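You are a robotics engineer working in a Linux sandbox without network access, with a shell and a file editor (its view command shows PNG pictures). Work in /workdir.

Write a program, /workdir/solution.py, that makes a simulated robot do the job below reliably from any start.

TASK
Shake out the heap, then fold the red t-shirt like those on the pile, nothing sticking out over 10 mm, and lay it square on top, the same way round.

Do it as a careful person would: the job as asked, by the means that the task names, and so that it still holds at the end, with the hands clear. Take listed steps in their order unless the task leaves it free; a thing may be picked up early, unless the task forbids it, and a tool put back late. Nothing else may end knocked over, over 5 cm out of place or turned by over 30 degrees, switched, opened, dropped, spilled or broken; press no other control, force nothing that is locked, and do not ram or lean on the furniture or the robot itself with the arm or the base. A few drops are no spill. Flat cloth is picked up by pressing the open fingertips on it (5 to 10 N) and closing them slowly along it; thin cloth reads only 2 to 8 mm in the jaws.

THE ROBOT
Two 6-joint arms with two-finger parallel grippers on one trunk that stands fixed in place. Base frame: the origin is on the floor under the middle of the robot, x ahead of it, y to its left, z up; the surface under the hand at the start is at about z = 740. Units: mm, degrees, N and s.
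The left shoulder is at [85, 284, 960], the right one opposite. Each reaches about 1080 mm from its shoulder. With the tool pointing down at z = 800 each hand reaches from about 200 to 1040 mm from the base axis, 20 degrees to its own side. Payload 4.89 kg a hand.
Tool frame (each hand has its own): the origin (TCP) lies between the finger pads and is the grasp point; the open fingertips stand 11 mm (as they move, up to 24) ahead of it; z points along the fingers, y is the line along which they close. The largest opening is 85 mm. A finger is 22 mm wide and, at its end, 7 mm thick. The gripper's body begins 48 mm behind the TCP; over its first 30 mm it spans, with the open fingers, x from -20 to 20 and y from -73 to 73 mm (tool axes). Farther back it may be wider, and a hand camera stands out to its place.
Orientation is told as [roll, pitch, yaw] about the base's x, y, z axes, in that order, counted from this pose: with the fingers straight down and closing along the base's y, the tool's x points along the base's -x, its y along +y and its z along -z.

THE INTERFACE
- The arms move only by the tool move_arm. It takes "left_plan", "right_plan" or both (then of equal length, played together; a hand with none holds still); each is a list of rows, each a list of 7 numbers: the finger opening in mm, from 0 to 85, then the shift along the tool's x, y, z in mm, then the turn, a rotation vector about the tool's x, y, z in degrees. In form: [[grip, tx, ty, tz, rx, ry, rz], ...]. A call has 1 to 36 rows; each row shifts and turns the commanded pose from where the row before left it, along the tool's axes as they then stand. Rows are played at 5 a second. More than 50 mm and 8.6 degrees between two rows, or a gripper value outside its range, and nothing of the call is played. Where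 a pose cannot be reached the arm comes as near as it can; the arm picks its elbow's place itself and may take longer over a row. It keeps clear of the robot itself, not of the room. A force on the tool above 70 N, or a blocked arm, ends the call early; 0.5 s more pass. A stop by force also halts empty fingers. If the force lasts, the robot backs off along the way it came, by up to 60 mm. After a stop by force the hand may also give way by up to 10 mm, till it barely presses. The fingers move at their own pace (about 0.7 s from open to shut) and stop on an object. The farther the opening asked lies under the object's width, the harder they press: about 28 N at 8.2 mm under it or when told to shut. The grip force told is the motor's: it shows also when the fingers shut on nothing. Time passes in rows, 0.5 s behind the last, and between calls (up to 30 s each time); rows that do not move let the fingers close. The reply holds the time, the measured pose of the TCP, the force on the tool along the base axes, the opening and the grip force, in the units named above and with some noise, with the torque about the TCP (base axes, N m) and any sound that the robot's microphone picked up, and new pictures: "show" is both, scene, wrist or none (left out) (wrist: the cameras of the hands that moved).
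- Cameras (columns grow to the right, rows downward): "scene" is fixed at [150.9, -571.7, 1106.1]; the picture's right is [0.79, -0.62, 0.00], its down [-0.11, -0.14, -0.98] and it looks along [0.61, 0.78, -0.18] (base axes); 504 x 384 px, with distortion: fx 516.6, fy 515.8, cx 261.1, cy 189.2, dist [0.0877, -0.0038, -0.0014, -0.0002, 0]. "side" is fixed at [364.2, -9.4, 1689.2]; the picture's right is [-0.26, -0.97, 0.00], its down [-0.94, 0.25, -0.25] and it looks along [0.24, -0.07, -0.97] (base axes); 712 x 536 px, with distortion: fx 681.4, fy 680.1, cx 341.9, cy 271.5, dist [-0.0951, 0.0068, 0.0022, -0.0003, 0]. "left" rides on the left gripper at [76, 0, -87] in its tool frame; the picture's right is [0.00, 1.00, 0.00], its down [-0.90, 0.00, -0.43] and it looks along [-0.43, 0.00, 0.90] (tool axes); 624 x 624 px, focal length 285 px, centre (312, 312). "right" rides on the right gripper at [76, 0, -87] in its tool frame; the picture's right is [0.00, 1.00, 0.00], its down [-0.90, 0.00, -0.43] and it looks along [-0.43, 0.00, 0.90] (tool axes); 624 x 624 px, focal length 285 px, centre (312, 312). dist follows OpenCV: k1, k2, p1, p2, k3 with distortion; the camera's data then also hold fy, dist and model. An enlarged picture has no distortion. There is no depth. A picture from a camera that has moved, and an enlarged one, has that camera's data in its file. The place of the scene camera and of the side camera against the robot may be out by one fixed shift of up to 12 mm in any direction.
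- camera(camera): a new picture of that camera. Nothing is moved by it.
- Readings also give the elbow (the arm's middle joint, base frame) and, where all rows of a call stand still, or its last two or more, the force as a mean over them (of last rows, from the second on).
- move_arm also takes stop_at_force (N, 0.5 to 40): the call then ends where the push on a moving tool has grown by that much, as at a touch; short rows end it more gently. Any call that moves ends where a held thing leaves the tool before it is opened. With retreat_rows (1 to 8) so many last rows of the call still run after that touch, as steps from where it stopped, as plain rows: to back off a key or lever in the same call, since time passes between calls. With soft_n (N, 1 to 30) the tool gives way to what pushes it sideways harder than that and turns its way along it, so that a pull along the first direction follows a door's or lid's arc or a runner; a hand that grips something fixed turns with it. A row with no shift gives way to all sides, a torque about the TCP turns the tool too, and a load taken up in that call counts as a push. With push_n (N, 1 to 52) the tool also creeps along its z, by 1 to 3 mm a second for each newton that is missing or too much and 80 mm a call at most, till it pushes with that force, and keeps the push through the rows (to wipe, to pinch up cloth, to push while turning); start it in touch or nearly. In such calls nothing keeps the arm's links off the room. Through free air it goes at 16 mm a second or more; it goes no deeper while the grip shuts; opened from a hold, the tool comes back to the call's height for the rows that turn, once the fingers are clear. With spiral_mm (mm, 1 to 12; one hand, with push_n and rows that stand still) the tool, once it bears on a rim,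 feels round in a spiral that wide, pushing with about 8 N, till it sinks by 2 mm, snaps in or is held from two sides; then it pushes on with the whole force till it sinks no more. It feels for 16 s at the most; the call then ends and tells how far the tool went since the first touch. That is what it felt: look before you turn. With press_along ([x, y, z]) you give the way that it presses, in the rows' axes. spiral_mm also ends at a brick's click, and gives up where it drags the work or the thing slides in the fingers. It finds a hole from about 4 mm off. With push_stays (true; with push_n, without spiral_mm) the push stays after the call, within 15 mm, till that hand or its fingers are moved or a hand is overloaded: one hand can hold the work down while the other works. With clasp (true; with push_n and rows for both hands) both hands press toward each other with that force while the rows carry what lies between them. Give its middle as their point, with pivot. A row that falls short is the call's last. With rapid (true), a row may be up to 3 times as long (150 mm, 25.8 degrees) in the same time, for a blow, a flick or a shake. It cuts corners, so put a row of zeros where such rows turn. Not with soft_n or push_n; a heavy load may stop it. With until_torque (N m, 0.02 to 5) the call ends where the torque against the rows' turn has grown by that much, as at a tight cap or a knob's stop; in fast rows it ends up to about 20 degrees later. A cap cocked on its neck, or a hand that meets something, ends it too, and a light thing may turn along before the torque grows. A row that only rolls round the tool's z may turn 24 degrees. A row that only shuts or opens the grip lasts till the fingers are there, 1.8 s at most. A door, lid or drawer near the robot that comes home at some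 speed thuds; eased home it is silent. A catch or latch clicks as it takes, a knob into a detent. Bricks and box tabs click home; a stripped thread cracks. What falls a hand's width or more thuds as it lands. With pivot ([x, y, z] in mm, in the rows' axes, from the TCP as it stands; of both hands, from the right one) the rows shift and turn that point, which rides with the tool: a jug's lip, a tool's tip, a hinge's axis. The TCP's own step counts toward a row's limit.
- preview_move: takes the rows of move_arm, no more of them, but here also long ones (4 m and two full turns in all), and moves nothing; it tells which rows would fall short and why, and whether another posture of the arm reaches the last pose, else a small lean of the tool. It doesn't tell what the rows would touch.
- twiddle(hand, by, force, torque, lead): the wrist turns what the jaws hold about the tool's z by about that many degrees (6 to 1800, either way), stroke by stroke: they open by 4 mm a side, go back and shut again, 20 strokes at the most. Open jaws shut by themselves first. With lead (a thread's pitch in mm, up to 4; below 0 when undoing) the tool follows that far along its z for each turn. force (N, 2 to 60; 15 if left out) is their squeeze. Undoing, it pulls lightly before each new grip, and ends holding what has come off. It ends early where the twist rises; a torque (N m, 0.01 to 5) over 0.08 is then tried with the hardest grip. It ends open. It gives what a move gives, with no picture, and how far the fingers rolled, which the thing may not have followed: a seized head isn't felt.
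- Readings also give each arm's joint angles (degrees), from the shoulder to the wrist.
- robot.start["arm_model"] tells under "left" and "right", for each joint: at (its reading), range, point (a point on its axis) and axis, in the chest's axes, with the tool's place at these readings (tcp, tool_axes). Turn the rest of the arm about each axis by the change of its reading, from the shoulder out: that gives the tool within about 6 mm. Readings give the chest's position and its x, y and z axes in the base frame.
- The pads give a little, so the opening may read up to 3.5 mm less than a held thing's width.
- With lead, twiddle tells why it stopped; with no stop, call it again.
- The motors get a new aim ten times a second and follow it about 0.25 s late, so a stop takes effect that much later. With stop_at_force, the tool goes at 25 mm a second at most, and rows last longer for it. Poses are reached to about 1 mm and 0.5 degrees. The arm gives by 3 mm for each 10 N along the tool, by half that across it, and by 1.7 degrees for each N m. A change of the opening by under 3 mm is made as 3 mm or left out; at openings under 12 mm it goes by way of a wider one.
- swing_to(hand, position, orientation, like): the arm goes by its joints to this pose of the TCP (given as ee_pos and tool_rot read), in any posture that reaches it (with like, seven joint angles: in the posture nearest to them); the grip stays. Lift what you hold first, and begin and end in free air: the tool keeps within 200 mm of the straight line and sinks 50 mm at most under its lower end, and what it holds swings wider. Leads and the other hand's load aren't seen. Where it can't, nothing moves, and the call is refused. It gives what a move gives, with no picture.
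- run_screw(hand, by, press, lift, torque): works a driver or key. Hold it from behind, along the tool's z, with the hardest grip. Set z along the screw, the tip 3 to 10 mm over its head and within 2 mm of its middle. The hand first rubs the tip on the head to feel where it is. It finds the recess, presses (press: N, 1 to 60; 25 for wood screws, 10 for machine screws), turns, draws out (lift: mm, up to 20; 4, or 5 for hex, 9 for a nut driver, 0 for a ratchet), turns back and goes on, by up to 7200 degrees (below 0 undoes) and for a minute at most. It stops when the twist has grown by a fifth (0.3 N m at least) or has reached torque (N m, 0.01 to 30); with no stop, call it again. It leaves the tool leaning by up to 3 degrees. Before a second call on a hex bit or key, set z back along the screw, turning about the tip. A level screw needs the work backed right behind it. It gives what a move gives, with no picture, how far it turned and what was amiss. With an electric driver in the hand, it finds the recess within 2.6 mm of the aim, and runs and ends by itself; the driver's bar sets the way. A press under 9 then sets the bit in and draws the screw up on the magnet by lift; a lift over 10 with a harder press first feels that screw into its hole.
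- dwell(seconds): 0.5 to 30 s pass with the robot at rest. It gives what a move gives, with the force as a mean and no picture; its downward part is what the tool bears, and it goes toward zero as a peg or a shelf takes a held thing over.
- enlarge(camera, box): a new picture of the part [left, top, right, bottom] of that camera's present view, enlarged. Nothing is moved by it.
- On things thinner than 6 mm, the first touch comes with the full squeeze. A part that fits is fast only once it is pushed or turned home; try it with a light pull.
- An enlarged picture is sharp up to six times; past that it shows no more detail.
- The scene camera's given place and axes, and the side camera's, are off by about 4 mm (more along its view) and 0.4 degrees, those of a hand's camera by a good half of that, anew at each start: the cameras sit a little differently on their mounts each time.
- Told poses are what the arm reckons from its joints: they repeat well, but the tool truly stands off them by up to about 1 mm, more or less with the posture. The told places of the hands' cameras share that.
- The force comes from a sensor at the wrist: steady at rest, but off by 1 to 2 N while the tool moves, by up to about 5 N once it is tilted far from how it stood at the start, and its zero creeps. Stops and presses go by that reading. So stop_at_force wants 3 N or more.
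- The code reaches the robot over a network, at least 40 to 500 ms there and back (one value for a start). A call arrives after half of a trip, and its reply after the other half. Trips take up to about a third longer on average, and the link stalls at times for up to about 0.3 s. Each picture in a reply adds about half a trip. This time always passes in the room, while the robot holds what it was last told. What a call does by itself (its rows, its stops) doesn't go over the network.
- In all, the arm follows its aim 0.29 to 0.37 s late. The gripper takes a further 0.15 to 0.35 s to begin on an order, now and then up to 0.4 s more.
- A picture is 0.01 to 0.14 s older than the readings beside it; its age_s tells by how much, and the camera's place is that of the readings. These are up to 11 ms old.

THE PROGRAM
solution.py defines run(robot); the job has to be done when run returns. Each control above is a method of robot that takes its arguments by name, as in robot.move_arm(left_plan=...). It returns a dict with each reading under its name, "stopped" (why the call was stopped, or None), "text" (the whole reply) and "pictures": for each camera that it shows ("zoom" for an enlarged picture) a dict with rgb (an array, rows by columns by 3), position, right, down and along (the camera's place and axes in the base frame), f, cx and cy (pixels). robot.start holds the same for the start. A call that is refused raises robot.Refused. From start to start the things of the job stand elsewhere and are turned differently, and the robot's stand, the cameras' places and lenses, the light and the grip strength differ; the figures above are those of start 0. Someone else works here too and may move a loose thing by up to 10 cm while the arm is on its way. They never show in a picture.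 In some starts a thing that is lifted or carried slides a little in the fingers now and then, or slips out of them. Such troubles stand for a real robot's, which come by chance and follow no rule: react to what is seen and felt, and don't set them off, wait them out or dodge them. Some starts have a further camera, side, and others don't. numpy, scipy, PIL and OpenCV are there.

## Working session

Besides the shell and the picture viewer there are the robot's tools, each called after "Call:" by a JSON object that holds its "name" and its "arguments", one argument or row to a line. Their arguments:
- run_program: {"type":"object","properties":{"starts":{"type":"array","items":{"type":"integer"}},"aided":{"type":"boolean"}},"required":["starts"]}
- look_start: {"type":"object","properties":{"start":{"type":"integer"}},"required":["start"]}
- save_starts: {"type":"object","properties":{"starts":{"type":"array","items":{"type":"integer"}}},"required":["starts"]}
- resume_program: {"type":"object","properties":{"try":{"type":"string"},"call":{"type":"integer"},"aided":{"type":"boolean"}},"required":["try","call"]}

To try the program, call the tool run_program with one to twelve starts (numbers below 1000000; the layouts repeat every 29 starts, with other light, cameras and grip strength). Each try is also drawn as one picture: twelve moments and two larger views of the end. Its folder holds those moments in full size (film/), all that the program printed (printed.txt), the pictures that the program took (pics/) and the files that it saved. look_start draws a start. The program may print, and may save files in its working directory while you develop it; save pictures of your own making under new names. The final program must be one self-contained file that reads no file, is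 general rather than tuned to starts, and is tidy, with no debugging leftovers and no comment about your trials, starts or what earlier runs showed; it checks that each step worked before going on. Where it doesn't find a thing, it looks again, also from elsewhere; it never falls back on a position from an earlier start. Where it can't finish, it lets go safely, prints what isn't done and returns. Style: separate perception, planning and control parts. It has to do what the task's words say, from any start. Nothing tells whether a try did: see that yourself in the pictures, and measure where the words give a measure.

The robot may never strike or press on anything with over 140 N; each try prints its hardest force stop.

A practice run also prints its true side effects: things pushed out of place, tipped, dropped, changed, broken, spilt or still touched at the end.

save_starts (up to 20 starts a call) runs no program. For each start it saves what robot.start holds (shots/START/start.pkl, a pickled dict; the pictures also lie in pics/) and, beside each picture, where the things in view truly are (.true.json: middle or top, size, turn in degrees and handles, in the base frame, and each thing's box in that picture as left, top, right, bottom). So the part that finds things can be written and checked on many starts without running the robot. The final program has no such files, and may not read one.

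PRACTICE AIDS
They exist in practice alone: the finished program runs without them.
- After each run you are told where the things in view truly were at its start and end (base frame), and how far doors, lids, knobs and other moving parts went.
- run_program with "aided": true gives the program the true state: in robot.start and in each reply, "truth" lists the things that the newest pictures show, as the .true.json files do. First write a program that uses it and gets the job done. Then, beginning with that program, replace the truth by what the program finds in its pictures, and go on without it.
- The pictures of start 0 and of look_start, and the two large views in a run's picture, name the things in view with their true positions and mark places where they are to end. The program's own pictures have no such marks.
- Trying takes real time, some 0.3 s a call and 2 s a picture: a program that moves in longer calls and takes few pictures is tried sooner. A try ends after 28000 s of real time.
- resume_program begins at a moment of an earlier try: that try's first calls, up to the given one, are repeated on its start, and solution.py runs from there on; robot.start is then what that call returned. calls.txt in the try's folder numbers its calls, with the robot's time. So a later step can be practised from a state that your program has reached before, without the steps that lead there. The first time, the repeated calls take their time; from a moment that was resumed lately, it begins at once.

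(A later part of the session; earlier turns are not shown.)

View /workdir/dev/a.png

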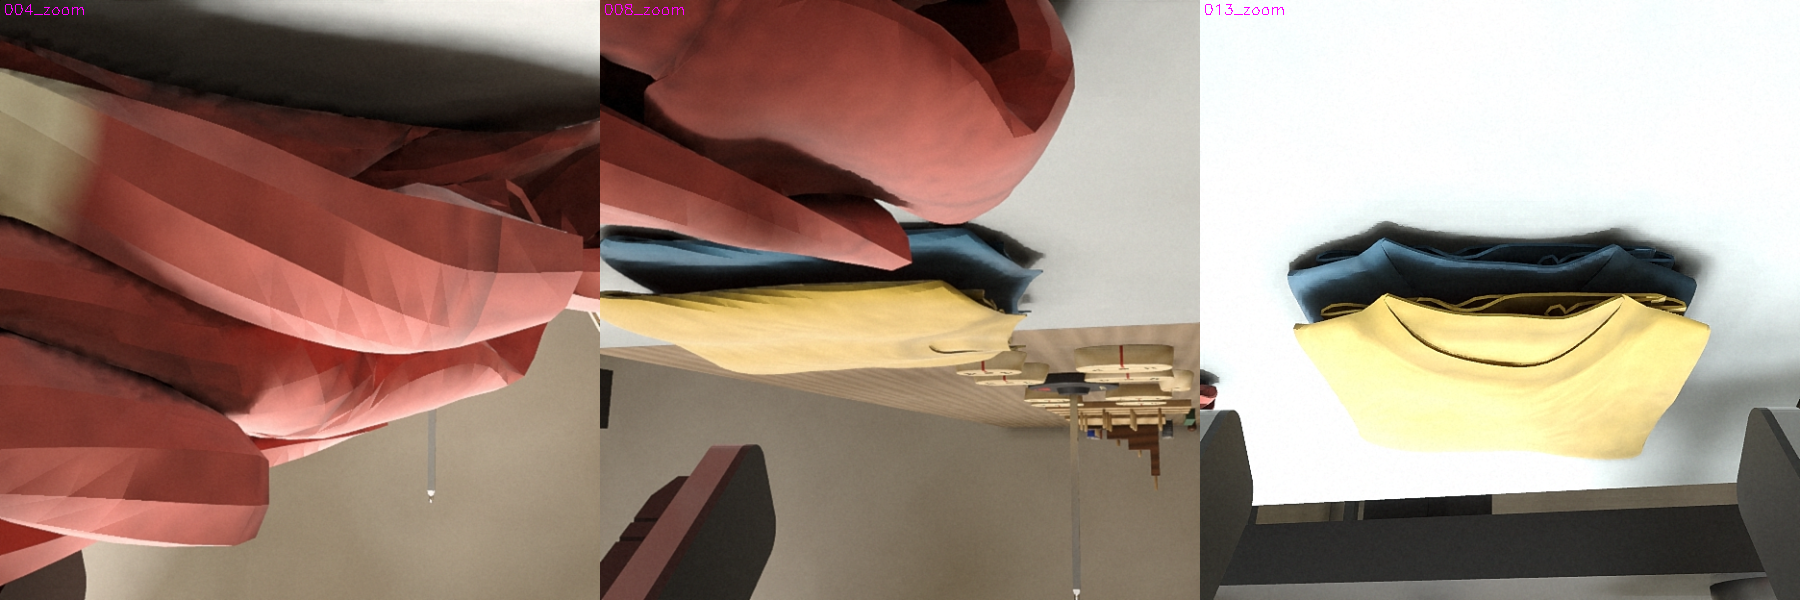

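```bash
cd /workdir && ls && ls src dev && wc -l src/*.py && cat src/[a-z]_*.py > solution.py && sed -n 1,400p src/a_*.py
```

```text
dev
pics
runs
shots
solution.py
src
start0
dev:
a.png
b.png
c.png
cam.py
close.py
common.py
crop.py
devlog.py
e1.py
e10.py
e11.py
e12.py
e13.py
e13_keep.py
e14.py
e15.py
e16.py
e2.py
e3.py
e4.py
e5.py
e6.py
e7.py
e8.py
e9.py
ed.py
fake.py
fin.py
layouts.py
lib.py
lib2.py
load.py
mk.sh
mont.py
orth.py
ov.py
ov_scene0.png
ov_scene1.png
ov_side0.png
ov_side1.png
pk.py
resume.py
sleeve_track.txt
src_021
src_025
starts.py
sum.sh
t1.py
t10.py
t11.py
t12.py
t13.py
t14.py
t15.py
t16.py
t17.py
t18.py
t19.py
t2.py
t20.py
t21.py
t22.py
t3.py
t4.py
t5.py
t6.py
t7.py
t8.py
t9.py

src:
a_geometry.py
b_perception.py
c_planning.py
d_control.py
e_task.py
  218 src/a_geometry.py
  512 src/b_perception.py
  385 src/c_planning.py
  174 src/d_control.py
  216 src/e_task.py
 1505 total
"""Shake out a crumpled t-shirt, fold it like those on the pile and lay it on top.

The shirt is shaken and spread until it lies flat on its face.  Its sides are folded in and its
hem is folded up.  Both hands then lift the packet by its crease and draw it onto the pile, which
turns it face up.  The hand cameras check every step; a step that went wrong is done again or the
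shirt is shaken out anew.

Parts: geometry, arm model, perception, planning, control, task.  Units: mm, degrees, N.
"""
import itertools
from contextlib import suppress
from dataclasses import dataclass, replace

import cv2
import numpy as np
from scipy import ndimage
from scipy.spatial import cKDTree
from scipy.spatial.transform import Rotation

# ======================================================================================
# Geometry
# ======================================================================================

HANDS = ("left", "right")
SIDE = {"left": 1, "right": -1}
UP = np.array([0.0, 0.0, 1.0])
TABLE = 740.0


def toward(angle):
    return np.array([np.cos(np.radians(angle)), np.sin(np.radians(angle))])


def heading(vector):
    return float(np.degrees(np.arctan2(vector[1], vector[0])))


def length(vector):
    return float(np.linalg.norm(vector))


def unit(vector):
    return np.asarray(vector, float) / max(length(vector), 1e-9)


def wrap(angle, period=360.0):
    return (angle + period / 2) % period - period / 2


def at(xy, z):
    return np.array([xy[0], xy[1], z], float)


def other(hand):
    return HANDS[1 - HANDS.index(hand)]


@dataclass(frozen=True)
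class Frame:
    """Axes on the table: u along the angle, v to the left of it."""
    origin: np.ndarray
    angle: float

    @property
    def u(self):
        return toward(self.angle)

    @property
    def v(self):
        return toward(self.angle + 90)

    def world(self, points):
        return self.origin + np.asarray(points, float) @ np.array([self.u, self.v])

    def local(self, points):
        return (np.asarray(points, float) - self.origin) @ np.array([self.u, self.v]).T


def trace(polygon, spacing, smooth=1.0):
    """Evenly spaced points round a polygon, anticlockwise, and their outward normals."""
    polygon = np.asarray(polygon, float)
    if cv2.contourArea(polygon.astype("f4"), True) < 0:
        polygon = polygon[::-1]
    closed = np.vstack([polygon, polygon[:1]])
    run = np.r_[0, np.cumsum(np.linalg.norm(np.diff(closed, axis=0), axis=1))]
    marks = np.linspace(0, run[-1], max(8, int(run[-1] / spacing)), endpoint=False)
    points = np.stack([np.interp(marks, run, closed[:, k]) for k in (0, 1)], axis=1)
    tangents = ndimage.gaussian_filter1d(points, smooth, axis=0, order=1, mode="wrap")
    tangents /= np.maximum(np.linalg.norm(tangents, axis=1, keepdims=True), 1e-9)
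    return points, np.stack([tangents[:, 1], -tangents[:, 0]], axis=1)


def mirrored(half):
    return np.array(list(half) + [(u, -v) for u, v in reversed(half) if v], float)


# The cut of the t-shirt: u runs from the tips of the collar to the hem, v across.
COLLAR, SHOULDER, SLEEVE, HEM = (0, 46), (22, 88), (104, 232), (388, 145)
PATTERN = mirrored([(11, 0), (8, 27), COLLAR, (12, 66), (36, 121), (46, 142), (80, 198), SLEEVE,
                    (177, 184), (166, 147), HEM])


def on_side(landmark, side):
    return np.array([landmark[0], side * landmark[1]], float)


# ======================================================================================
# Arm model
# ======================================================================================

POINTING_DOWN = np.diag([-1.0, 1.0, -1.0])
FINGERTIP = 24.0
ARM_BASE = {hand: np.array([60.0, 420.0 * SIDE[hand], 960.0]) for hand in HANDS}
UPPER_ARM, FOREARM, WRIST_OFFSET, WRIST_LINK, TOOL_LENGTH = 425.0, 392.0, 134.0, 100.0, 266.0


@dataclass(frozen=True)
class Pose:
    """A hand: place of its shut fingertips, turn about the vertical, lean of the wrist, opening.

    At yaw 0 the fingers close along y.  The lean is a level vector, in degrees, toward the wrist.
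    """
    tip: np.ndarray
    yaw: float = 0.0
    lean: np.ndarray = (0.0, 0.0)
    grip: float = 0.0

    def axes(self):
        tilt = cv2.Rodrigues(np.radians([-self.lean[1], self.lean[0], 0.0]))[0]
        turn = cv2.Rodrigues(np.radians([0.0, 0.0, self.yaw]))[0]
        return tilt @ turn @ POINTING_DOWN

    def tcp(self):
        return self.tip - FINGERTIP * self.axes()[:, 2]

    def but(self, **changes):
        return replace(self, **changes)

    def shifted(self, shift):
        return replace(self, tip=self.tip + shift)

    def blend(self, goal, part):
        def mix(a, b):
            return np.asarray(a, float) * (1 - part) + np.asarray(b, float) * part
        return Pose(mix(self.tip, goal.tip), float(mix(self.yaw, goal.yaw)),
                    mix(self.lean, goal.lean), goal.grip)


def arm_heading(hand, wrist):
    ray = wrist[:2] - ARM_BASE[hand][:2]
    return heading(ray) + SIDE[hand] * np.degrees(np.arcsin(min(1.0, WRIST_OFFSET / length(ray))))


class Posture:
    """The elbow-up posture of one arm at a pose, and what it has to spare."""

    def __init__(self, hand, pose):
        axes, base, tip = pose.axes(), ARM_BASE[hand], pose.tip
        along = axes[:, 2]
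        wrist = tip - TOOL_LENGTH * along
        bearing = arm_heading(hand, wrist)
        ahead, left = at(toward(bearing), 0), at(toward(bearing + 90), 0)
        link = unit([along[1] * left[2] - along[2] * left[1], along[2] * left[0] - along[0] * left[2],
                     along[0] * left[1] - along[1] * left[0]])
        joint = wrist - WRIST_LINK * link
        out, up = (joint - base) @ ahead, joint[2] - base[2]
        span = np.hypot(out, up)
        cosine = (UPPER_ARM ** 2 + span ** 2 - FOREARM ** 2) / (2 * UPPER_ARM * span)
        rise = np.arctan2(up, out) + np.arccos(np.clip(cosine, -1, 1))
        elbow = base + UPPER_ARM * (np.cos(rise) * ahead + np.sin(rise) * UP)
        forearm_end = joint + 127 * SIDE[hand] * left
        knuckles = (22 + pose.grip / 3) * axes[:, 1]
        self.reach = UPPER_ARM + FOREARM - span
        self.from_trunk = min(length((wrist - base)[:2]) - 280, wrist[0] - 130, tip[0] - 215)
        self.twist = 175 - abs(pose.yaw - bearing)
        self.links = [(tip - 10 * along, tip - 72 * along, 16),
                      (tip - 85 * along - knuckles, tip - 85 * along + knuckles, 20),
                      (tip - 110 * along, wrist - 20 * along, 42),
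                      (tip + axes @ [76, 0, -111], tip + axes @ [40, 0, -134], 28),
                      (wrist, joint - 15 * link, 42), (joint, forearm_end, 42), (forearm_end, elbow, 42)]
        self.above_table = min(min(a[2], b[2]) - radius for a, b, radius in self.links[1:]) - TABLE

    def balls(self):
        parts = np.linspace(0, 1, 9)[:, None]
        return (np.vstack([a + parts * (b - a) for a, b, _ in self.links]),
                np.repeat([radius for _, _, radius in self.links], len(parts)))

    def gap(self, neighbour):
        (p, r), (q, s) = self.balls(), neighbour.balls()
        return float((np.linalg.norm(p[:, None] - q[None], axis=2) - r[:, None] - s[None]).min())


def within_reach(hand, pose, level_fingers=False, spare=12.0):
    """The same fingertip place, leaning just enough more for the arm to get there.

    With level_fingers the hand leans about the line of its jaws if that will do.
    """
    def slack(candidate):
        posture = Posture(hand, candidate)
        return min(posture.reach, posture.from_trunk) - spare

    if slack(pose) >= 0:
        return pose
    home = unit(ARM_BASE[hand][:2] - pose.tip[:2]) * (1 if Posture(hand, pose).reach < spare else -1)
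    lean = np.asarray(pose.lean, float)
    goals = [58 * home, 80 * home]
    if level_fingers:
        across = toward(pose.yaw)
        goals.insert(0, lean + across * (42 * np.sign(across @ home) - lean @ across))
    for goal in goals:
        limit = pose.but(lean=goal)
        if slack(limit) >= 0:
            low, high = 0.0, 1.0
            for _ in range(7):
                middle = (low + high) / 2
                low, high = (low, middle) if slack(pose.blend(limit, middle)) >= 0 else (middle, high)
            return pose.blend(limit, high)
    return limit
```

```bash
cd /workdir && cat src/b_perception.py
```

```text
# ======================================================================================
# Perception
# ======================================================================================

class Grid:
    """Cells over the table; rows run along x, columns along y."""

    def __init__(self, low, high, step):
        self.low, self.step = np.asarray(low, float), step
        axes = [np.arange(a, b, step) for a, b in zip(low, high)]
        self.xy = np.stack(np.meshgrid(*axes, indexing="ij"), axis=-1)

    def sample(self, values, points, outside=0.0):
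        cells = (np.asarray(points, float) - self.low) / self.step
        return ndimage.map_coordinates(values.astype("f4"), np.moveaxis(cells, -1, 0), order=1, cval=outside)

    def border(self, mask):
        contours = cv2.findContours(mask.astype("u1"), cv2.RETR_EXTERNAL, cv2.CHAIN_APPROX_NONE)[0]
        return self.low + self.step * max(contours, key=cv2.contourArea)[:, 0, ::-1]

    def fill(self, polygon):
        mask = np.zeros(self.xy.shape[:2], "u1")
        cells = (np.asarray(polygon) - self.low) / self.step
        return cv2.fillPoly(mask, [np.round(cells[:, ::-1]).astype("i4")], 1) > 0

    def depth(self, mask):
        """Distance to the edge of a mask: positive inside, negative outside."""
        inside = cv2.distanceTransform(mask.astype("u1"), cv2.DIST_L2, 5)
        outside = cv2.distanceTransform((~mask).astype("u1"), cv2.DIST_L2, 5)
        return self.step * np.clip(np.where(mask, inside - 0.5, 0.5 - outside), -1000, 1000)


WORKSPACE = Grid((160, -800), (1320, 760), 4.0)


class Photo:
    """A hand camera's picture, balanced so that the table is white."""

    def __init__(self, picture, neighbour=None, jaws_open=True):
        self.place = np.asarray(picture["position"], float)
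        self.axes = np.array([picture[key] for key in ("right", "down", "along")], float)
        self.focal, self.centre = picture["f"], np.array([picture["cx"], picture["cy"]], float)
        self.rgb = np.asarray(picture["rgb"], "f4")
        self.clear = np.zeros(self.rgb.shape[:2], "u1")
        self.clear[2:336, 2:-2] = self.clear[336:410, 2:135] = self.clear[336:410, 489:-2] = 1
        self.clear[336:470, 230:395] = jaws_open
        if neighbour is not None:
            self.clear[self.hidden_by(*neighbour.balls())] = 0
        self.rgb = self.rgb / self.table_colour()

    def hidden_by(self, centres, radii):
        rows, columns = self.clear.shape
        pixels = np.stack(np.meshgrid(np.arange(2, columns, 4), np.arange(2, rows, 4)), axis=-1)
        rays = np.dstack([(pixels - self.centre) / self.focal, np.ones(pixels.shape[:2])]) @ self.axes
        rays /= np.linalg.norm(rays, axis=-1, keepdims=True)
        tangents = np.sqrt(np.maximum(np.sum((centres - self.place) ** 2, axis=1) - (radii + 10) ** 2, 0))
        hidden = (rays @ (centres - self.place).T > tangents).any(axis=-1)
        return cv2.resize(hidden.astype("u1"), (columns, rows), interpolation=cv2.INTER_NEAREST) > 0

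    def project(self, points):
        local = (points - self.place) @ self.axes.T
        return self.centre + self.focal * local[..., :2] / np.maximum(local[..., 2:], 1.0), local[..., 2]

    def slant(self, points, z):
        """The tangent of the angle from the vertical under which the camera sees these places."""
        return np.linalg.norm(points - self.place[:2], axis=-1) / (self.place[2] - z)

    def rectify(self, grid, z):
        """The picture as if seen straight from above at height z, and where it is unhidden."""
        pixels = self.project(np.dstack([grid.xy, np.full(grid.xy.shape[:2], z)]))[0]
        pixels = np.clip(pixels, -10, 2000).astype("f4")
        return (cv2.remap(self.rgb, pixels, None, cv2.INTER_LINEAR, borderMode=cv2.BORDER_REPLICATE) + 0.01,
                cv2.remap(self.clear, pixels, None, cv2.INTER_NEAREST) > 0)

    def table_colour(self):
        colours = self.rgb[::3, ::3][self.clear[::3, ::3] > 0]
        pale = colours[colours.min(axis=1) > 0.72 * colours.max(axis=1)]
        if len(pale) < 200:
            return np.full(3, 200.0, "f4")
        brightness = pale.sum(axis=1)
        return np.median(pale[brightness >= np.median(brightness)], axis=0)


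def is_red(rgb):
    red, green, blue = np.moveaxis(rgb, -1, 0)
    return (green < 0.76 * red) & (blue > 0.68 * green) & (blue < 0.8 * red) & (red > 0.2)


def blobs(mask, least):
    """The connected parts of a mask that have at least so many cells."""
    count, labels, stats, _ = cv2.connectedComponentsWithStats(mask.astype("u1"))
    return [labels == k for k in range(1, count) if stats[k, cv2.CC_STAT_AREA] >= least]


def opened(mask, size):
    disc = cv2.getStructuringElement(cv2.MORPH_ELLIPSE, (size, size))
    return cv2.morphologyEx(mask.astype("u1"), cv2.MORPH_OPEN, disc) > 0


def grown(mask, size):
    return cv2.dilate(mask.astype("u1"), cv2.getStructuringElement(cv2.MORPH_ELLIPSE, (size, size))) > 0


def spot_shirt(photos):
    """The rough middle of the biggest bright red cloth in any of the photos, or None."""
    best, most = None, 0
    for photo in photos:
        rgb, seen = photo.rectify(WORKSPACE, TABLE + 10)
        for blob in blobs(opened(is_red(rgb) & seen, 3), 300):
            red, green, blue = np.median(rgb[blob], axis=0)
            if green < 0.63 * red and blue > 0.8 * green and red > 0.6 and blob.sum() > most:
                points = WORKSPACE.xy[blob]
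                best, most = (points.min(axis=0) + points.max(axis=0)) / 2, blob.sum()
    return best


class Cloth:
    """The shirt seen from above: outline, print, and whether all of it was in view.

    Each edge is taken mostly from the camera that looks straightest down on it.
    """

    def __init__(self, photos, middle, z):
        self.z, self.photos = z, photos
        self.grid = grid = Grid(middle - 380, middle + 380, 1.0)
        views = [photo.rectify(grid, z) for photo in photos]
        masks = [opened(is_red(rgb) & seen, 5) for rgb, seen in views]
        near = np.linalg.norm(grid.xy - middle, axis=-1) < 150
        body = max(blobs(np.any(masks, axis=0), 1), key=lambda blob: (blob & near).sum())
        sights = [np.clip(grid.depth(seen) / 15, 0, 1) for _, seen in views]
        weights = [sight * (np.exp(-(photo.slant(grid.xy, z) / 0.4) ** 2) + 0.01) for sight, photo in zip(sights, photos)]
        depths = [np.clip(grid.depth(ndimage.binary_fill_holes(mask & body) | ~seen & body), -25, 25)
                  for mask, (_, seen) in zip(masks, views)]
        depth = np.sum(np.multiply(weights, depths), axis=0) / (np.sum(weights, axis=0) + 1e-6)
        self.mask = ndimage.binary_fill_holes(max(blobs(ndimage.gaussian_filter(depth, 1.5) > 0.01, 1), key=np.sum))
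        self.outline, self.normals = trace(grid.border(self.mask), 2.0, 2.5)
        self.outline = self.outline + 0.5 * self.normals
        self.points = grid.xy[::3, ::3][self.mask[::3, ::3]]
        self.area = float(self.mask.sum())
        self.middle = (self.outline.min(axis=0) + self.outline.max(axis=0)) / 2
        self.whole = bool(grid.sample(np.sum(sights, axis=0), self.outline + 5 * self.normals).min() > 0.5)
        pale = np.any([seen & (rgb[..., 1] > 0.7) & ~is_red(rgb) for rgb, seen in views], axis=0)
        pale = opened(pale & (grid.depth(self.mask) > 5), 5)
        self.print = grid.xy[pale].mean(axis=0) if pale.sum() > 250 else None

    def farthest(self, direction):
        return self.outline[np.argmax(self.outline @ direction)]

    def edge_along(self, point, outward):
        """Where a ray from a point of the shirt leaves it."""
        ray = point + np.arange(0, 300.0)[:, None] * outward
        inside = np.nonzero(self.grid.sample(self.mask, ray) > 0.5)[0]
        if not len(inside):
            return np.array(point, float)
        gaps = np.nonzero(np.diff(inside) > 3)[0]
        return ray[inside[gaps[0]] if len(gaps) else inside[-1]]

    def half_width(self, frame, u, side):
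        """How far the edge lies to one side of the frame's u axis."""
        return side * frame.local(self.edge_along(frame.world((u, 0)), side * frame.v))[1]

    def end(self, frame, v):
        """How far along the frame's u axis the shirt reaches at some v, seen from the hem's half."""
        return frame.local(self.edge_along(frame.world((300, v)), frame.u))[0]


class Fit:
    """The pattern, from some u on, laid over a shirt so that as much of both outlines as possible agrees."""

    def __init__(self, cloth, beyond=-np.inf):
        points, normals = trace(PATTERN, 5.0)
        self.cloth, self.points, self.normals = cloth, points[points[:, 0] > beyond], normals[points[:, 0] > beyond]
        self.tree = cKDTree(np.hstack([cloth.outline, 18 * cloth.normals]))
        self.frame = max((self.refine(frame) for frame in self.guesses()), key=self.score)
        self.misfit = self.distances(self.frame)[0]

    def guesses(self):
        points, normals = self.cloth.outline[::3], self.cloth.normals[::3]
        low, cell, found = self.cloth.middle - 400, 8.0, []
        for angle in range(0, 360, 5):
            turn = Frame(np.zeros(2), angle)
            mine, theirs = np.nonzero(normals @ turn.world(self.normals).T > 0.95)
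            cells = np.clip((points[mine] - turn.world(self.points)[theirs] - low) / cell, 0, 99).astype(int)
            votes = np.bincount(cells[:, 0] * 100 + cells[:, 1], minlength=10000).reshape(100, 100)
            votes = cv2.GaussianBlur(votes.astype("f4"), (0, 0), 0.9)
            peak = np.unravel_index(votes.argmax(), votes.shape)
            found.append((votes.max(), Frame(low + cell * (np.array(peak) + 0.5), angle)))
        return [frame for _, frame in sorted(found, key=lambda item: -item[0])[:24]]

    def distances(self, frame):
        normals = Frame(np.zeros(2), frame.angle).world(self.normals)
        return self.tree.query(np.hstack([frame.world(self.points), 18 * normals]))

    def refine(self, frame):
        for scale in (20, 16, 12, 10, 10, 10, 10):
            distance, nearest = self.distances(frame)
            weight = 1 / (1 + (distance / scale) ** 2) ** 2
            points, normals = frame.world(self.points), self.cloth.normals[nearest]
            pivot = points.mean(axis=0)
            arms = (points - pivot) / 200
            rows = np.column_stack([normals, arms[:, 0] * normals[:, 1] - arms[:, 1] * normals[:, 0]])
            errors = np.sum((self.cloth.outline[nearest] - points) * normals, axis=1)
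            step = np.linalg.solve((rows.T * weight) @ rows + 0.2 * np.eye(3), (rows.T * weight) @ errors)
            turn = np.degrees(step[2] / 200)
            frame = Frame(Frame(pivot + step[:2], turn).world(frame.origin - pivot), wrap(frame.angle + turn))
        return frame

    def score(self, frame):
        agreeing = 5.0 * np.exp(-(self.distances(frame)[0] / 14) ** 2).sum()
        covered = grown(self.cloth.grid.fill(frame.world(PATTERN))[::3, ::3], 11)
        return agreeing - 9 * (self.cloth.mask[::3, ::3] & ~covered).sum() / 100

    def agreement(self, landmark, radius=60.0, tolerance=16.0):
        """The share of the pattern's edge round a landmark that the shirt's edge follows."""
        near = np.linalg.norm(self.points - landmark, axis=1) < radius
        return float(np.mean(self.misfit[near] < tolerance))

    def shows_yoke(self):
        """Whether the collar and the shoulders lie spread out; a wide open shirt needs less proof."""
        shoulders = sum(self.agreement(on_side((36, 121), side), 35) for side in (1, -1))
        if self.cloth.area > 72000:
            return self.agreement((10, 0), 85) > 0.78 and shoulders > 0.95
        return self.agreement((10, 0), 85, tolerance=9) > 0.88 and shoulders > 1.45

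    def lies_flat(self):
        """Whether the body is spread out smooth; the sleeves may be turned in."""
        parts = [((HEM[0], 0), 110, 0.8), ((10, 0), 85, 0.75)]
        parts += [(on_side(place, side), 70, 0.6) for side in (1, -1) for place in (HEM, (260, HEM[1]))]
        parts += [(on_side(SHOULDER, side), 30, 0.6) for side in (1, -1)]
        return all(self.agreement(place, radius) >= least for place, radius, least in parts)


def find_hem(cloth):
    """The corners of the hem, if the lower end of the shirt lies bare; else None."""
    fit = Fit(cloth, beyond=280)
    if np.mean(fit.misfit < 16) < 0.9 or min(fit.agreement(on_side((320, HEM[1]), side), 45) for side in (1, -1)) < 0.8:
        return None
    corners = []
    for side in (1, -1):
        expected = fit.frame.world(on_side(HEM, side))
        near = cloth.outline[np.linalg.norm(cloth.outline - expected, axis=1) < 45]
        if not len(near):
            return None
        corners.append(near[np.argmax(near @ (fit.frame.u + side * fit.frame.v))])
    return corners


def find_collar(cloth, angle):
    """A frame between the tips of the collar, u along the shirt at about this angle; None if they don't show."""
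    turn = Frame(np.zeros(2), square_up(cloth.outline, cloth.normals, angle)[0].angle)
    local = turn.local(cloth.outline)

    def tip(v):
        near = local[np.abs(local[:, 1] - v) < 22]
        if not len(near):
            return np.array([np.inf, v])
        return np.average(near, axis=0, weights=np.exp((near[:, 0].min() - near[:, 0]) / 1.5))

    first = tip(local[local[:, 0].argmin(), 1])
    second = min((tip(first[1] + 2 * COLLAR[1] * side) for side in (1, -1)), key=lambda point: point[0])
    return Frame(turn.world((first + second) / 2), turn.angle) if second[0] - first[0] < 16 else None


@dataclass(frozen=True)
class Pile:
    """The top shirt of the pile: a frame at its middle with u toward the collar, its size, top and hue."""
    frame: Frame
    length: float
    width: float
    top: float
    hue: float

    def corners(self):
        return self.frame.world(np.array([self.length, self.width]) / 2 * [(1, 1), (-1, 1), (-1, -1), (1, -1)])

    def distance(self, points):
        """How far these places lie outside the pile."""
        beyond = np.abs(self.frame.local(points)) - np.array([self.length, self.width]) / 2
        return np.linalg.norm(np.maximum(beyond, 0), axis=-1)

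    def shows_beside(self, packet):
        """Whether a broad piece of the top shirt lies bare beside the packet on it."""
        grid = packet.cloth.grid
        away = (np.abs(packet.frame.local(grid.xy)) - (packet.length / 2, packet.width / 2)).max(axis=-1) > 22
        views = [photo.rectify(grid, self.top) for photo in packet.cloth.photos]
        bare = np.all([hue_mask(rgb, self.hue) & seen for rgb, seen in views], axis=0)
        return opened(bare & away & (self.distance(grid.xy) < 110), 5).sum() > 250


class Packet:
    """The folded shirt: a frame at its middle with u toward the collar, and its size."""

    def __init__(self, cloth, angle):
        self.cloth = cloth
        self.frame, (self.length, self.width) = square_up(cloth.outline, cloth.normals, angle)
        self.outline = self.frame.local(cloth.outline)

    def sticking_out(self):
        """How far anything stands out from the three folded edges."""
        u, v = self.outline.T
        worst = 0.0
        for out, along, size in ((v, u, self.length), (-v, u, self.length), (-u, v, self.width)):
            edge = [out[np.abs(along - place) < 3].max() for place in np.linspace(-0.36, 0.36, 15) * size]
            worst = max(worst, out.max() - np.median(edge))
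        return worst

    def collar_lead(self):
        """How far the collar stands ahead of the corners beside it, where the hem would show."""
        u, v = self.outline.T
        return u[np.abs(v) < 60].max() - u[np.abs(v) > 68].max(initial=-self.length)

    def faults(self, pile):
        """What keeps it from being folded like the shirts on the pile."""
        checks = {
            "it isn't as long as those on the pile": -12 < self.length - pile.length < 26,
            "it isn't as wide as those on the pile": -14 < self.width - pile.width < 24,
            "it isn't square": self.cloth.area > 0.85 * self.length * self.width,
            "something sticks out at a side": self.sticking_out() < 10,
            "the hem sticks out beyond the shoulders": self.collar_lead() > 0,
        }
        return [fault for fault, fine in checks.items() if not fine]

    def misplacings(self, pile):
        """What keeps it from lying on the pile as the others do."""
        local = pile.frame.local(self.cloth.outline)
        half = np.array([pile.length, pile.width]) / 2
        edges = np.r_[local.max(axis=0) - half, local.min(axis=0) + half]
        checks = {
            "its front doesn't lie on top": self.cloth.print is not None,
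            "it lies askew": abs(wrap(self.frame.angle - pile.frame.angle)) < 7,
            "it lies off the pile's edges": np.abs(edges).max() < 25 and not pile.shows_beside(self),
        }
        return [fault for fault, fine in checks.items() if not fine]


def hue_mask(rgb, hue):
    hsv = cv2.cvtColor(rgb, cv2.COLOR_RGB2HSV)
    return (np.abs(wrap(hsv[..., 0] - hue)) < 11) & (hsv[..., 1] > 0.33) & (hsv[..., 2] > 0.25)


def spot_pile(photos):
    """Middle and hue of a one-coloured, squarish patch of a folded shirt's size on bare table."""
    best, most = None, 0.0
    for photo in photos:
        rgb, seen = photo.rectify(WORKSPACE, TABLE + 28)
        bare = rgb.min(axis=-1) > 0.8 * rgb.max(axis=-1)
        for hue in range(30, 340, 6):
            for blob in blobs(opened(hue_mask(rgb, hue) & seen, 3), 1200):
                middle, sides, _ = cv2.minAreaRect(WORKSPACE.border(blob).astype("f4"))
                ring = grown(blob, 15) & ~grown(blob, 7)
                filled = blob.sum() * WORKSPACE.step ** 2 / (sides[0] * sides[1])
                if min(sides) > 140 and max(sides) < 250 and filled > 0.8 and seen[grown(blob, 5)].all():
                    score = filled * (bare & seen)[ring].mean()
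                    if score > max(most, 0.35):
                        colour = np.median(rgb[blob], axis=0).reshape(1, 1, 3)
                        best, most = (np.array(middle), cv2.cvtColor(colour, cv2.COLOR_RGB2HSV)[0, 0, 0]), score
    return best


def square_up(outline, normals, angle):
    """The angle near the given one that makes most of an outline parallel to the axes."""
    for _ in range(4):
        off = wrap(np.degrees(np.arctan2(normals[:, 1], normals[:, 0])) - angle, 90)
        angle += np.average(off, weights=np.exp(-(off / 12) ** 2) + 1e-6)
    local = Frame(np.zeros(2), angle).local(outline)
    low, high = local.min(axis=0), local.max(axis=0)
    return Frame(Frame(np.zeros(2), angle).world((low + high) / 2), angle), high - low


def find_pile(photos):
    """Measure the pile in photos from two places; None if it isn't wholly seen in two."""
    spotted = spot_pile(photos)
    if spotted is None:
        return None
    middle, hue = spotted
    grid = Grid(middle - 190, middle + 190, 1.5)

    def silhouette(photo, z):
        rgb, seen = photo.rectify(grid, z)
        parts = blobs(opened(hue_mask(rgb, hue), 5), 8000)
        mask = ndimage.binary_fill_holes(max(parts, key=np.sum)) if parts else None
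        return (mask, rgb) if parts and seen[grown(mask, 7)].all() else None

    photos = [photo for photo in photos if silhouette(photo, TABLE + 28)]
    if len(photos) < 2:
        return None
    heights = TABLE + np.array([16.0, 40.0])
    centres = np.array([[grid.xy[(silhouette(photo, z) or silhouette(photo, TABLE + 28))[0]].mean(axis=0)
                         for photo in photos] for z in heights])
    centres -= centres.mean(axis=1, keepdims=True)
    drift = centres[1] - centres[0]
    level = heights[0] - (heights[1] - heights[0]) * np.sum(centres[0] * drift) / (np.sum(drift ** 2) + 1e-6)
    level = float(np.clip(level, TABLE + 10, TABLE + 70))
    views = [view for view in (silhouette(photo, level) for photo in photos) if view]
    if not views:
        return None
    mask = np.mean([grid.depth(mask) for mask, _ in views], axis=0) > 0
    outline, normals = trace(grid.border(mask), 2.0, 4.0)
    shade = np.log(np.mean([rgb.sum(axis=-1) for _, rgb in views], axis=0))
    start = cv2.minAreaRect(outline.astype("f4"))[2]
    frame, size = max((square_up(outline, normals, start + turn) for turn in (0, 90, 180, 270)),
                      key=lambda box: collar_evidence(grid, mask, shade, *box))
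    return Pile(Frame(frame.origin, wrap(frame.angle)), size[0], size[1], level + 12, hue)


def collar_evidence(grid, mask, shade, frame, size):
    """How much the +u end of a folded shirt looks like its collar: a dark rib and sloping shoulders."""
    end = size[0] / 2
    sweep = np.radians(np.linspace(-65, 65, 15))

    def arc(depth):
        return grid.sample(shade, frame.world(np.stack([end - depth * np.cos(sweep), 0.95 * depth * np.sin(sweep)], 1)))

    rib = max(np.mean(arc(depth + 16) - arc(depth)) for depth in range(46, 66, 3))
    depth = grid.depth(mask)
    tips = grid.sample(depth, frame.world([(end, -46), (end, 46)])).mean()
    between = grid.sample(depth, frame.world([(end, -70), (end, 0), (end, 70)])).mean()
    return 50 * rib + tips - between


def bare_table(photos, start):
    """The cells of the workspace that any photo shows as bare table round a place."""
    free = np.zeros(WORKSPACE.xy.shape[:2], bool)
    distance = np.linalg.norm(WORKSPACE.xy - start, axis=-1)
    for photo in photos:
        rgb, seen = photo.rectify(WORKSPACE, TABLE)
        smooth = cv2.GaussianBlur(np.log(rgb), (0, 0), 0.8)
        slope = np.hypot(cv2.Sobel(smooth, -1, 1, 0), cv2.Sobel(smooth, -1, 0, 1)).max(axis=-1) / 8
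        tint = np.abs(smooth - smooth.mean(axis=-1, keepdims=True)).max(axis=-1)
        plain = opened(seen & (tint < 0.055) & (slope < 0.022) & (smooth.mean(axis=-1) > -0.6), 7)
        for blob in blobs(plain, 1200):
            if distance[blob].min() < 260:
                free |= grown(blob, 3)
    return free


def under_shirt(photos, shirt):
    """The cells of the workspace that the shirt at a place hides or shades in any photo."""
    hidden = np.zeros(WORKSPACE.xy.shape[:2], bool)
    distance = np.linalg.norm(WORKSPACE.xy - shirt, axis=-1)
    for photo in photos:
        rgb, seen = photo.rectify(WORKSPACE, TABLE)
        for blob in blobs(is_red(rgb) & seen, 200):
            if distance[blob].min() < 80:
                hidden |= grown(ndimage.binary_fill_holes(blob), 13)
    return hidden


def occupied(photos):
    """The cells of the workspace where every photo shows something that is neither table nor shirt."""
    votes = []
    for photo in photos:
        rgb, seen = photo.rectify(WORKSPACE, TABLE)
        strange = (rgb.min(axis=-1) < 0.7 * rgb.max(axis=-1)) | (rgb.max(axis=-1) < 0.35)
        votes.append(seen & strange & ~grown(is_red(rgb), 7))
    return opened(np.all(votes, axis=0), 3)


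class Room:
    """How far each place on the table is from other things and from the table's edges."""

    def __init__(self, free):
        self.free = free = ~np.any([np.zeros_like(free)] + blobs(~free, 16), axis=0)
        front = np.percentile(WORKSPACE.xy[free][:, 0], 0.3)
        self.table = WORKSPACE.depth(free)
        self.air = WORKSPACE.depth(free | (WORKSPACE.xy[..., 0] < front + 16))

    def updated(self, photos, shirt):
        return Room((self.free | bare_table(photos, shirt)) & ~occupied(photos))

    def on_table(self, points):
        return WORKSPACE.sample(self.table, np.atleast_2d(points), -100.0)

    def over_table(self, points):
        return WORKSPACE.sample(self.air, np.maximum(points, WORKSPACE.low), -100.0)

    def roomiest(self):
        """The middle of a wide free stretch that both hands reach."""
        worth = np.minimum(self.table, 200) - 0.4 * np.linalg.norm(WORKSPACE.xy - (580, 0), axis=-1)
        return WORKSPACE.xy[np.unravel_index(worth.argmax(), worth.shape)]


def find_cuffs(cloth):
    """Frames at the ends of sleeves that stick out of the shirt, u outward, the clearest first."""
    shape = np.array([(-14, -43), (-8, -43), (-2, -42)] + [(0, v) for v in range(-38, 39, 4)]
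                     + [(-2, 42), (-8, 43), (-14, 43)], float)
    steps = np.r_[0, np.cumsum(np.linalg.norm(np.diff(shape, axis=0), axis=1))]
    outline, found = cloth.outline, []
    model = (shape - shape.mean(axis=0)) @ [1, 1j]
    for index, scale in itertools.product(range(len(outline)), (0.92, 1.0, 1.06)):
        points = outline[np.round(index + scale * (steps - steps[-1] / 2) / 2).astype(int) % len(outline)]
        seen = (points - points.mean(axis=0)) @ [1, 1j]
        turn = np.vdot(model, seen)
        error = np.abs(seen - scale * model * turn / abs(turn))
        found.append((np.mean(error ** 4) ** 0.25, Frame(outline[index], np.degrees(np.angle(turn)))))
    cuffs = []
    for error, frame in sorted(found, key=lambda item: item[0]):
        if error < 2.9 and all(length(frame.origin - cuff.origin) > 60 for cuff in cuffs):
            cuffs.append(frame)
    return cuffs


def has_moved(cloth, photo, point):
    """Whether a close view of a place shows the shirt's edge elsewhere than it was."""
    grid = Grid(point - 45, point + 45, 1.5)
    rgb, seen = photo.rectify(grid, cloth.z)
    depth = cloth.grid.sample(cloth.grid.depth(cloth.mask), grid.xy, -50.0)
    red = opened(is_red(rgb), 3)
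    bare = ~ndimage.binary_fill_holes(red)
    return np.sum(seen & (red & (depth < -11) | bare & (depth > 11))) * grid.step ** 2 > 300
```

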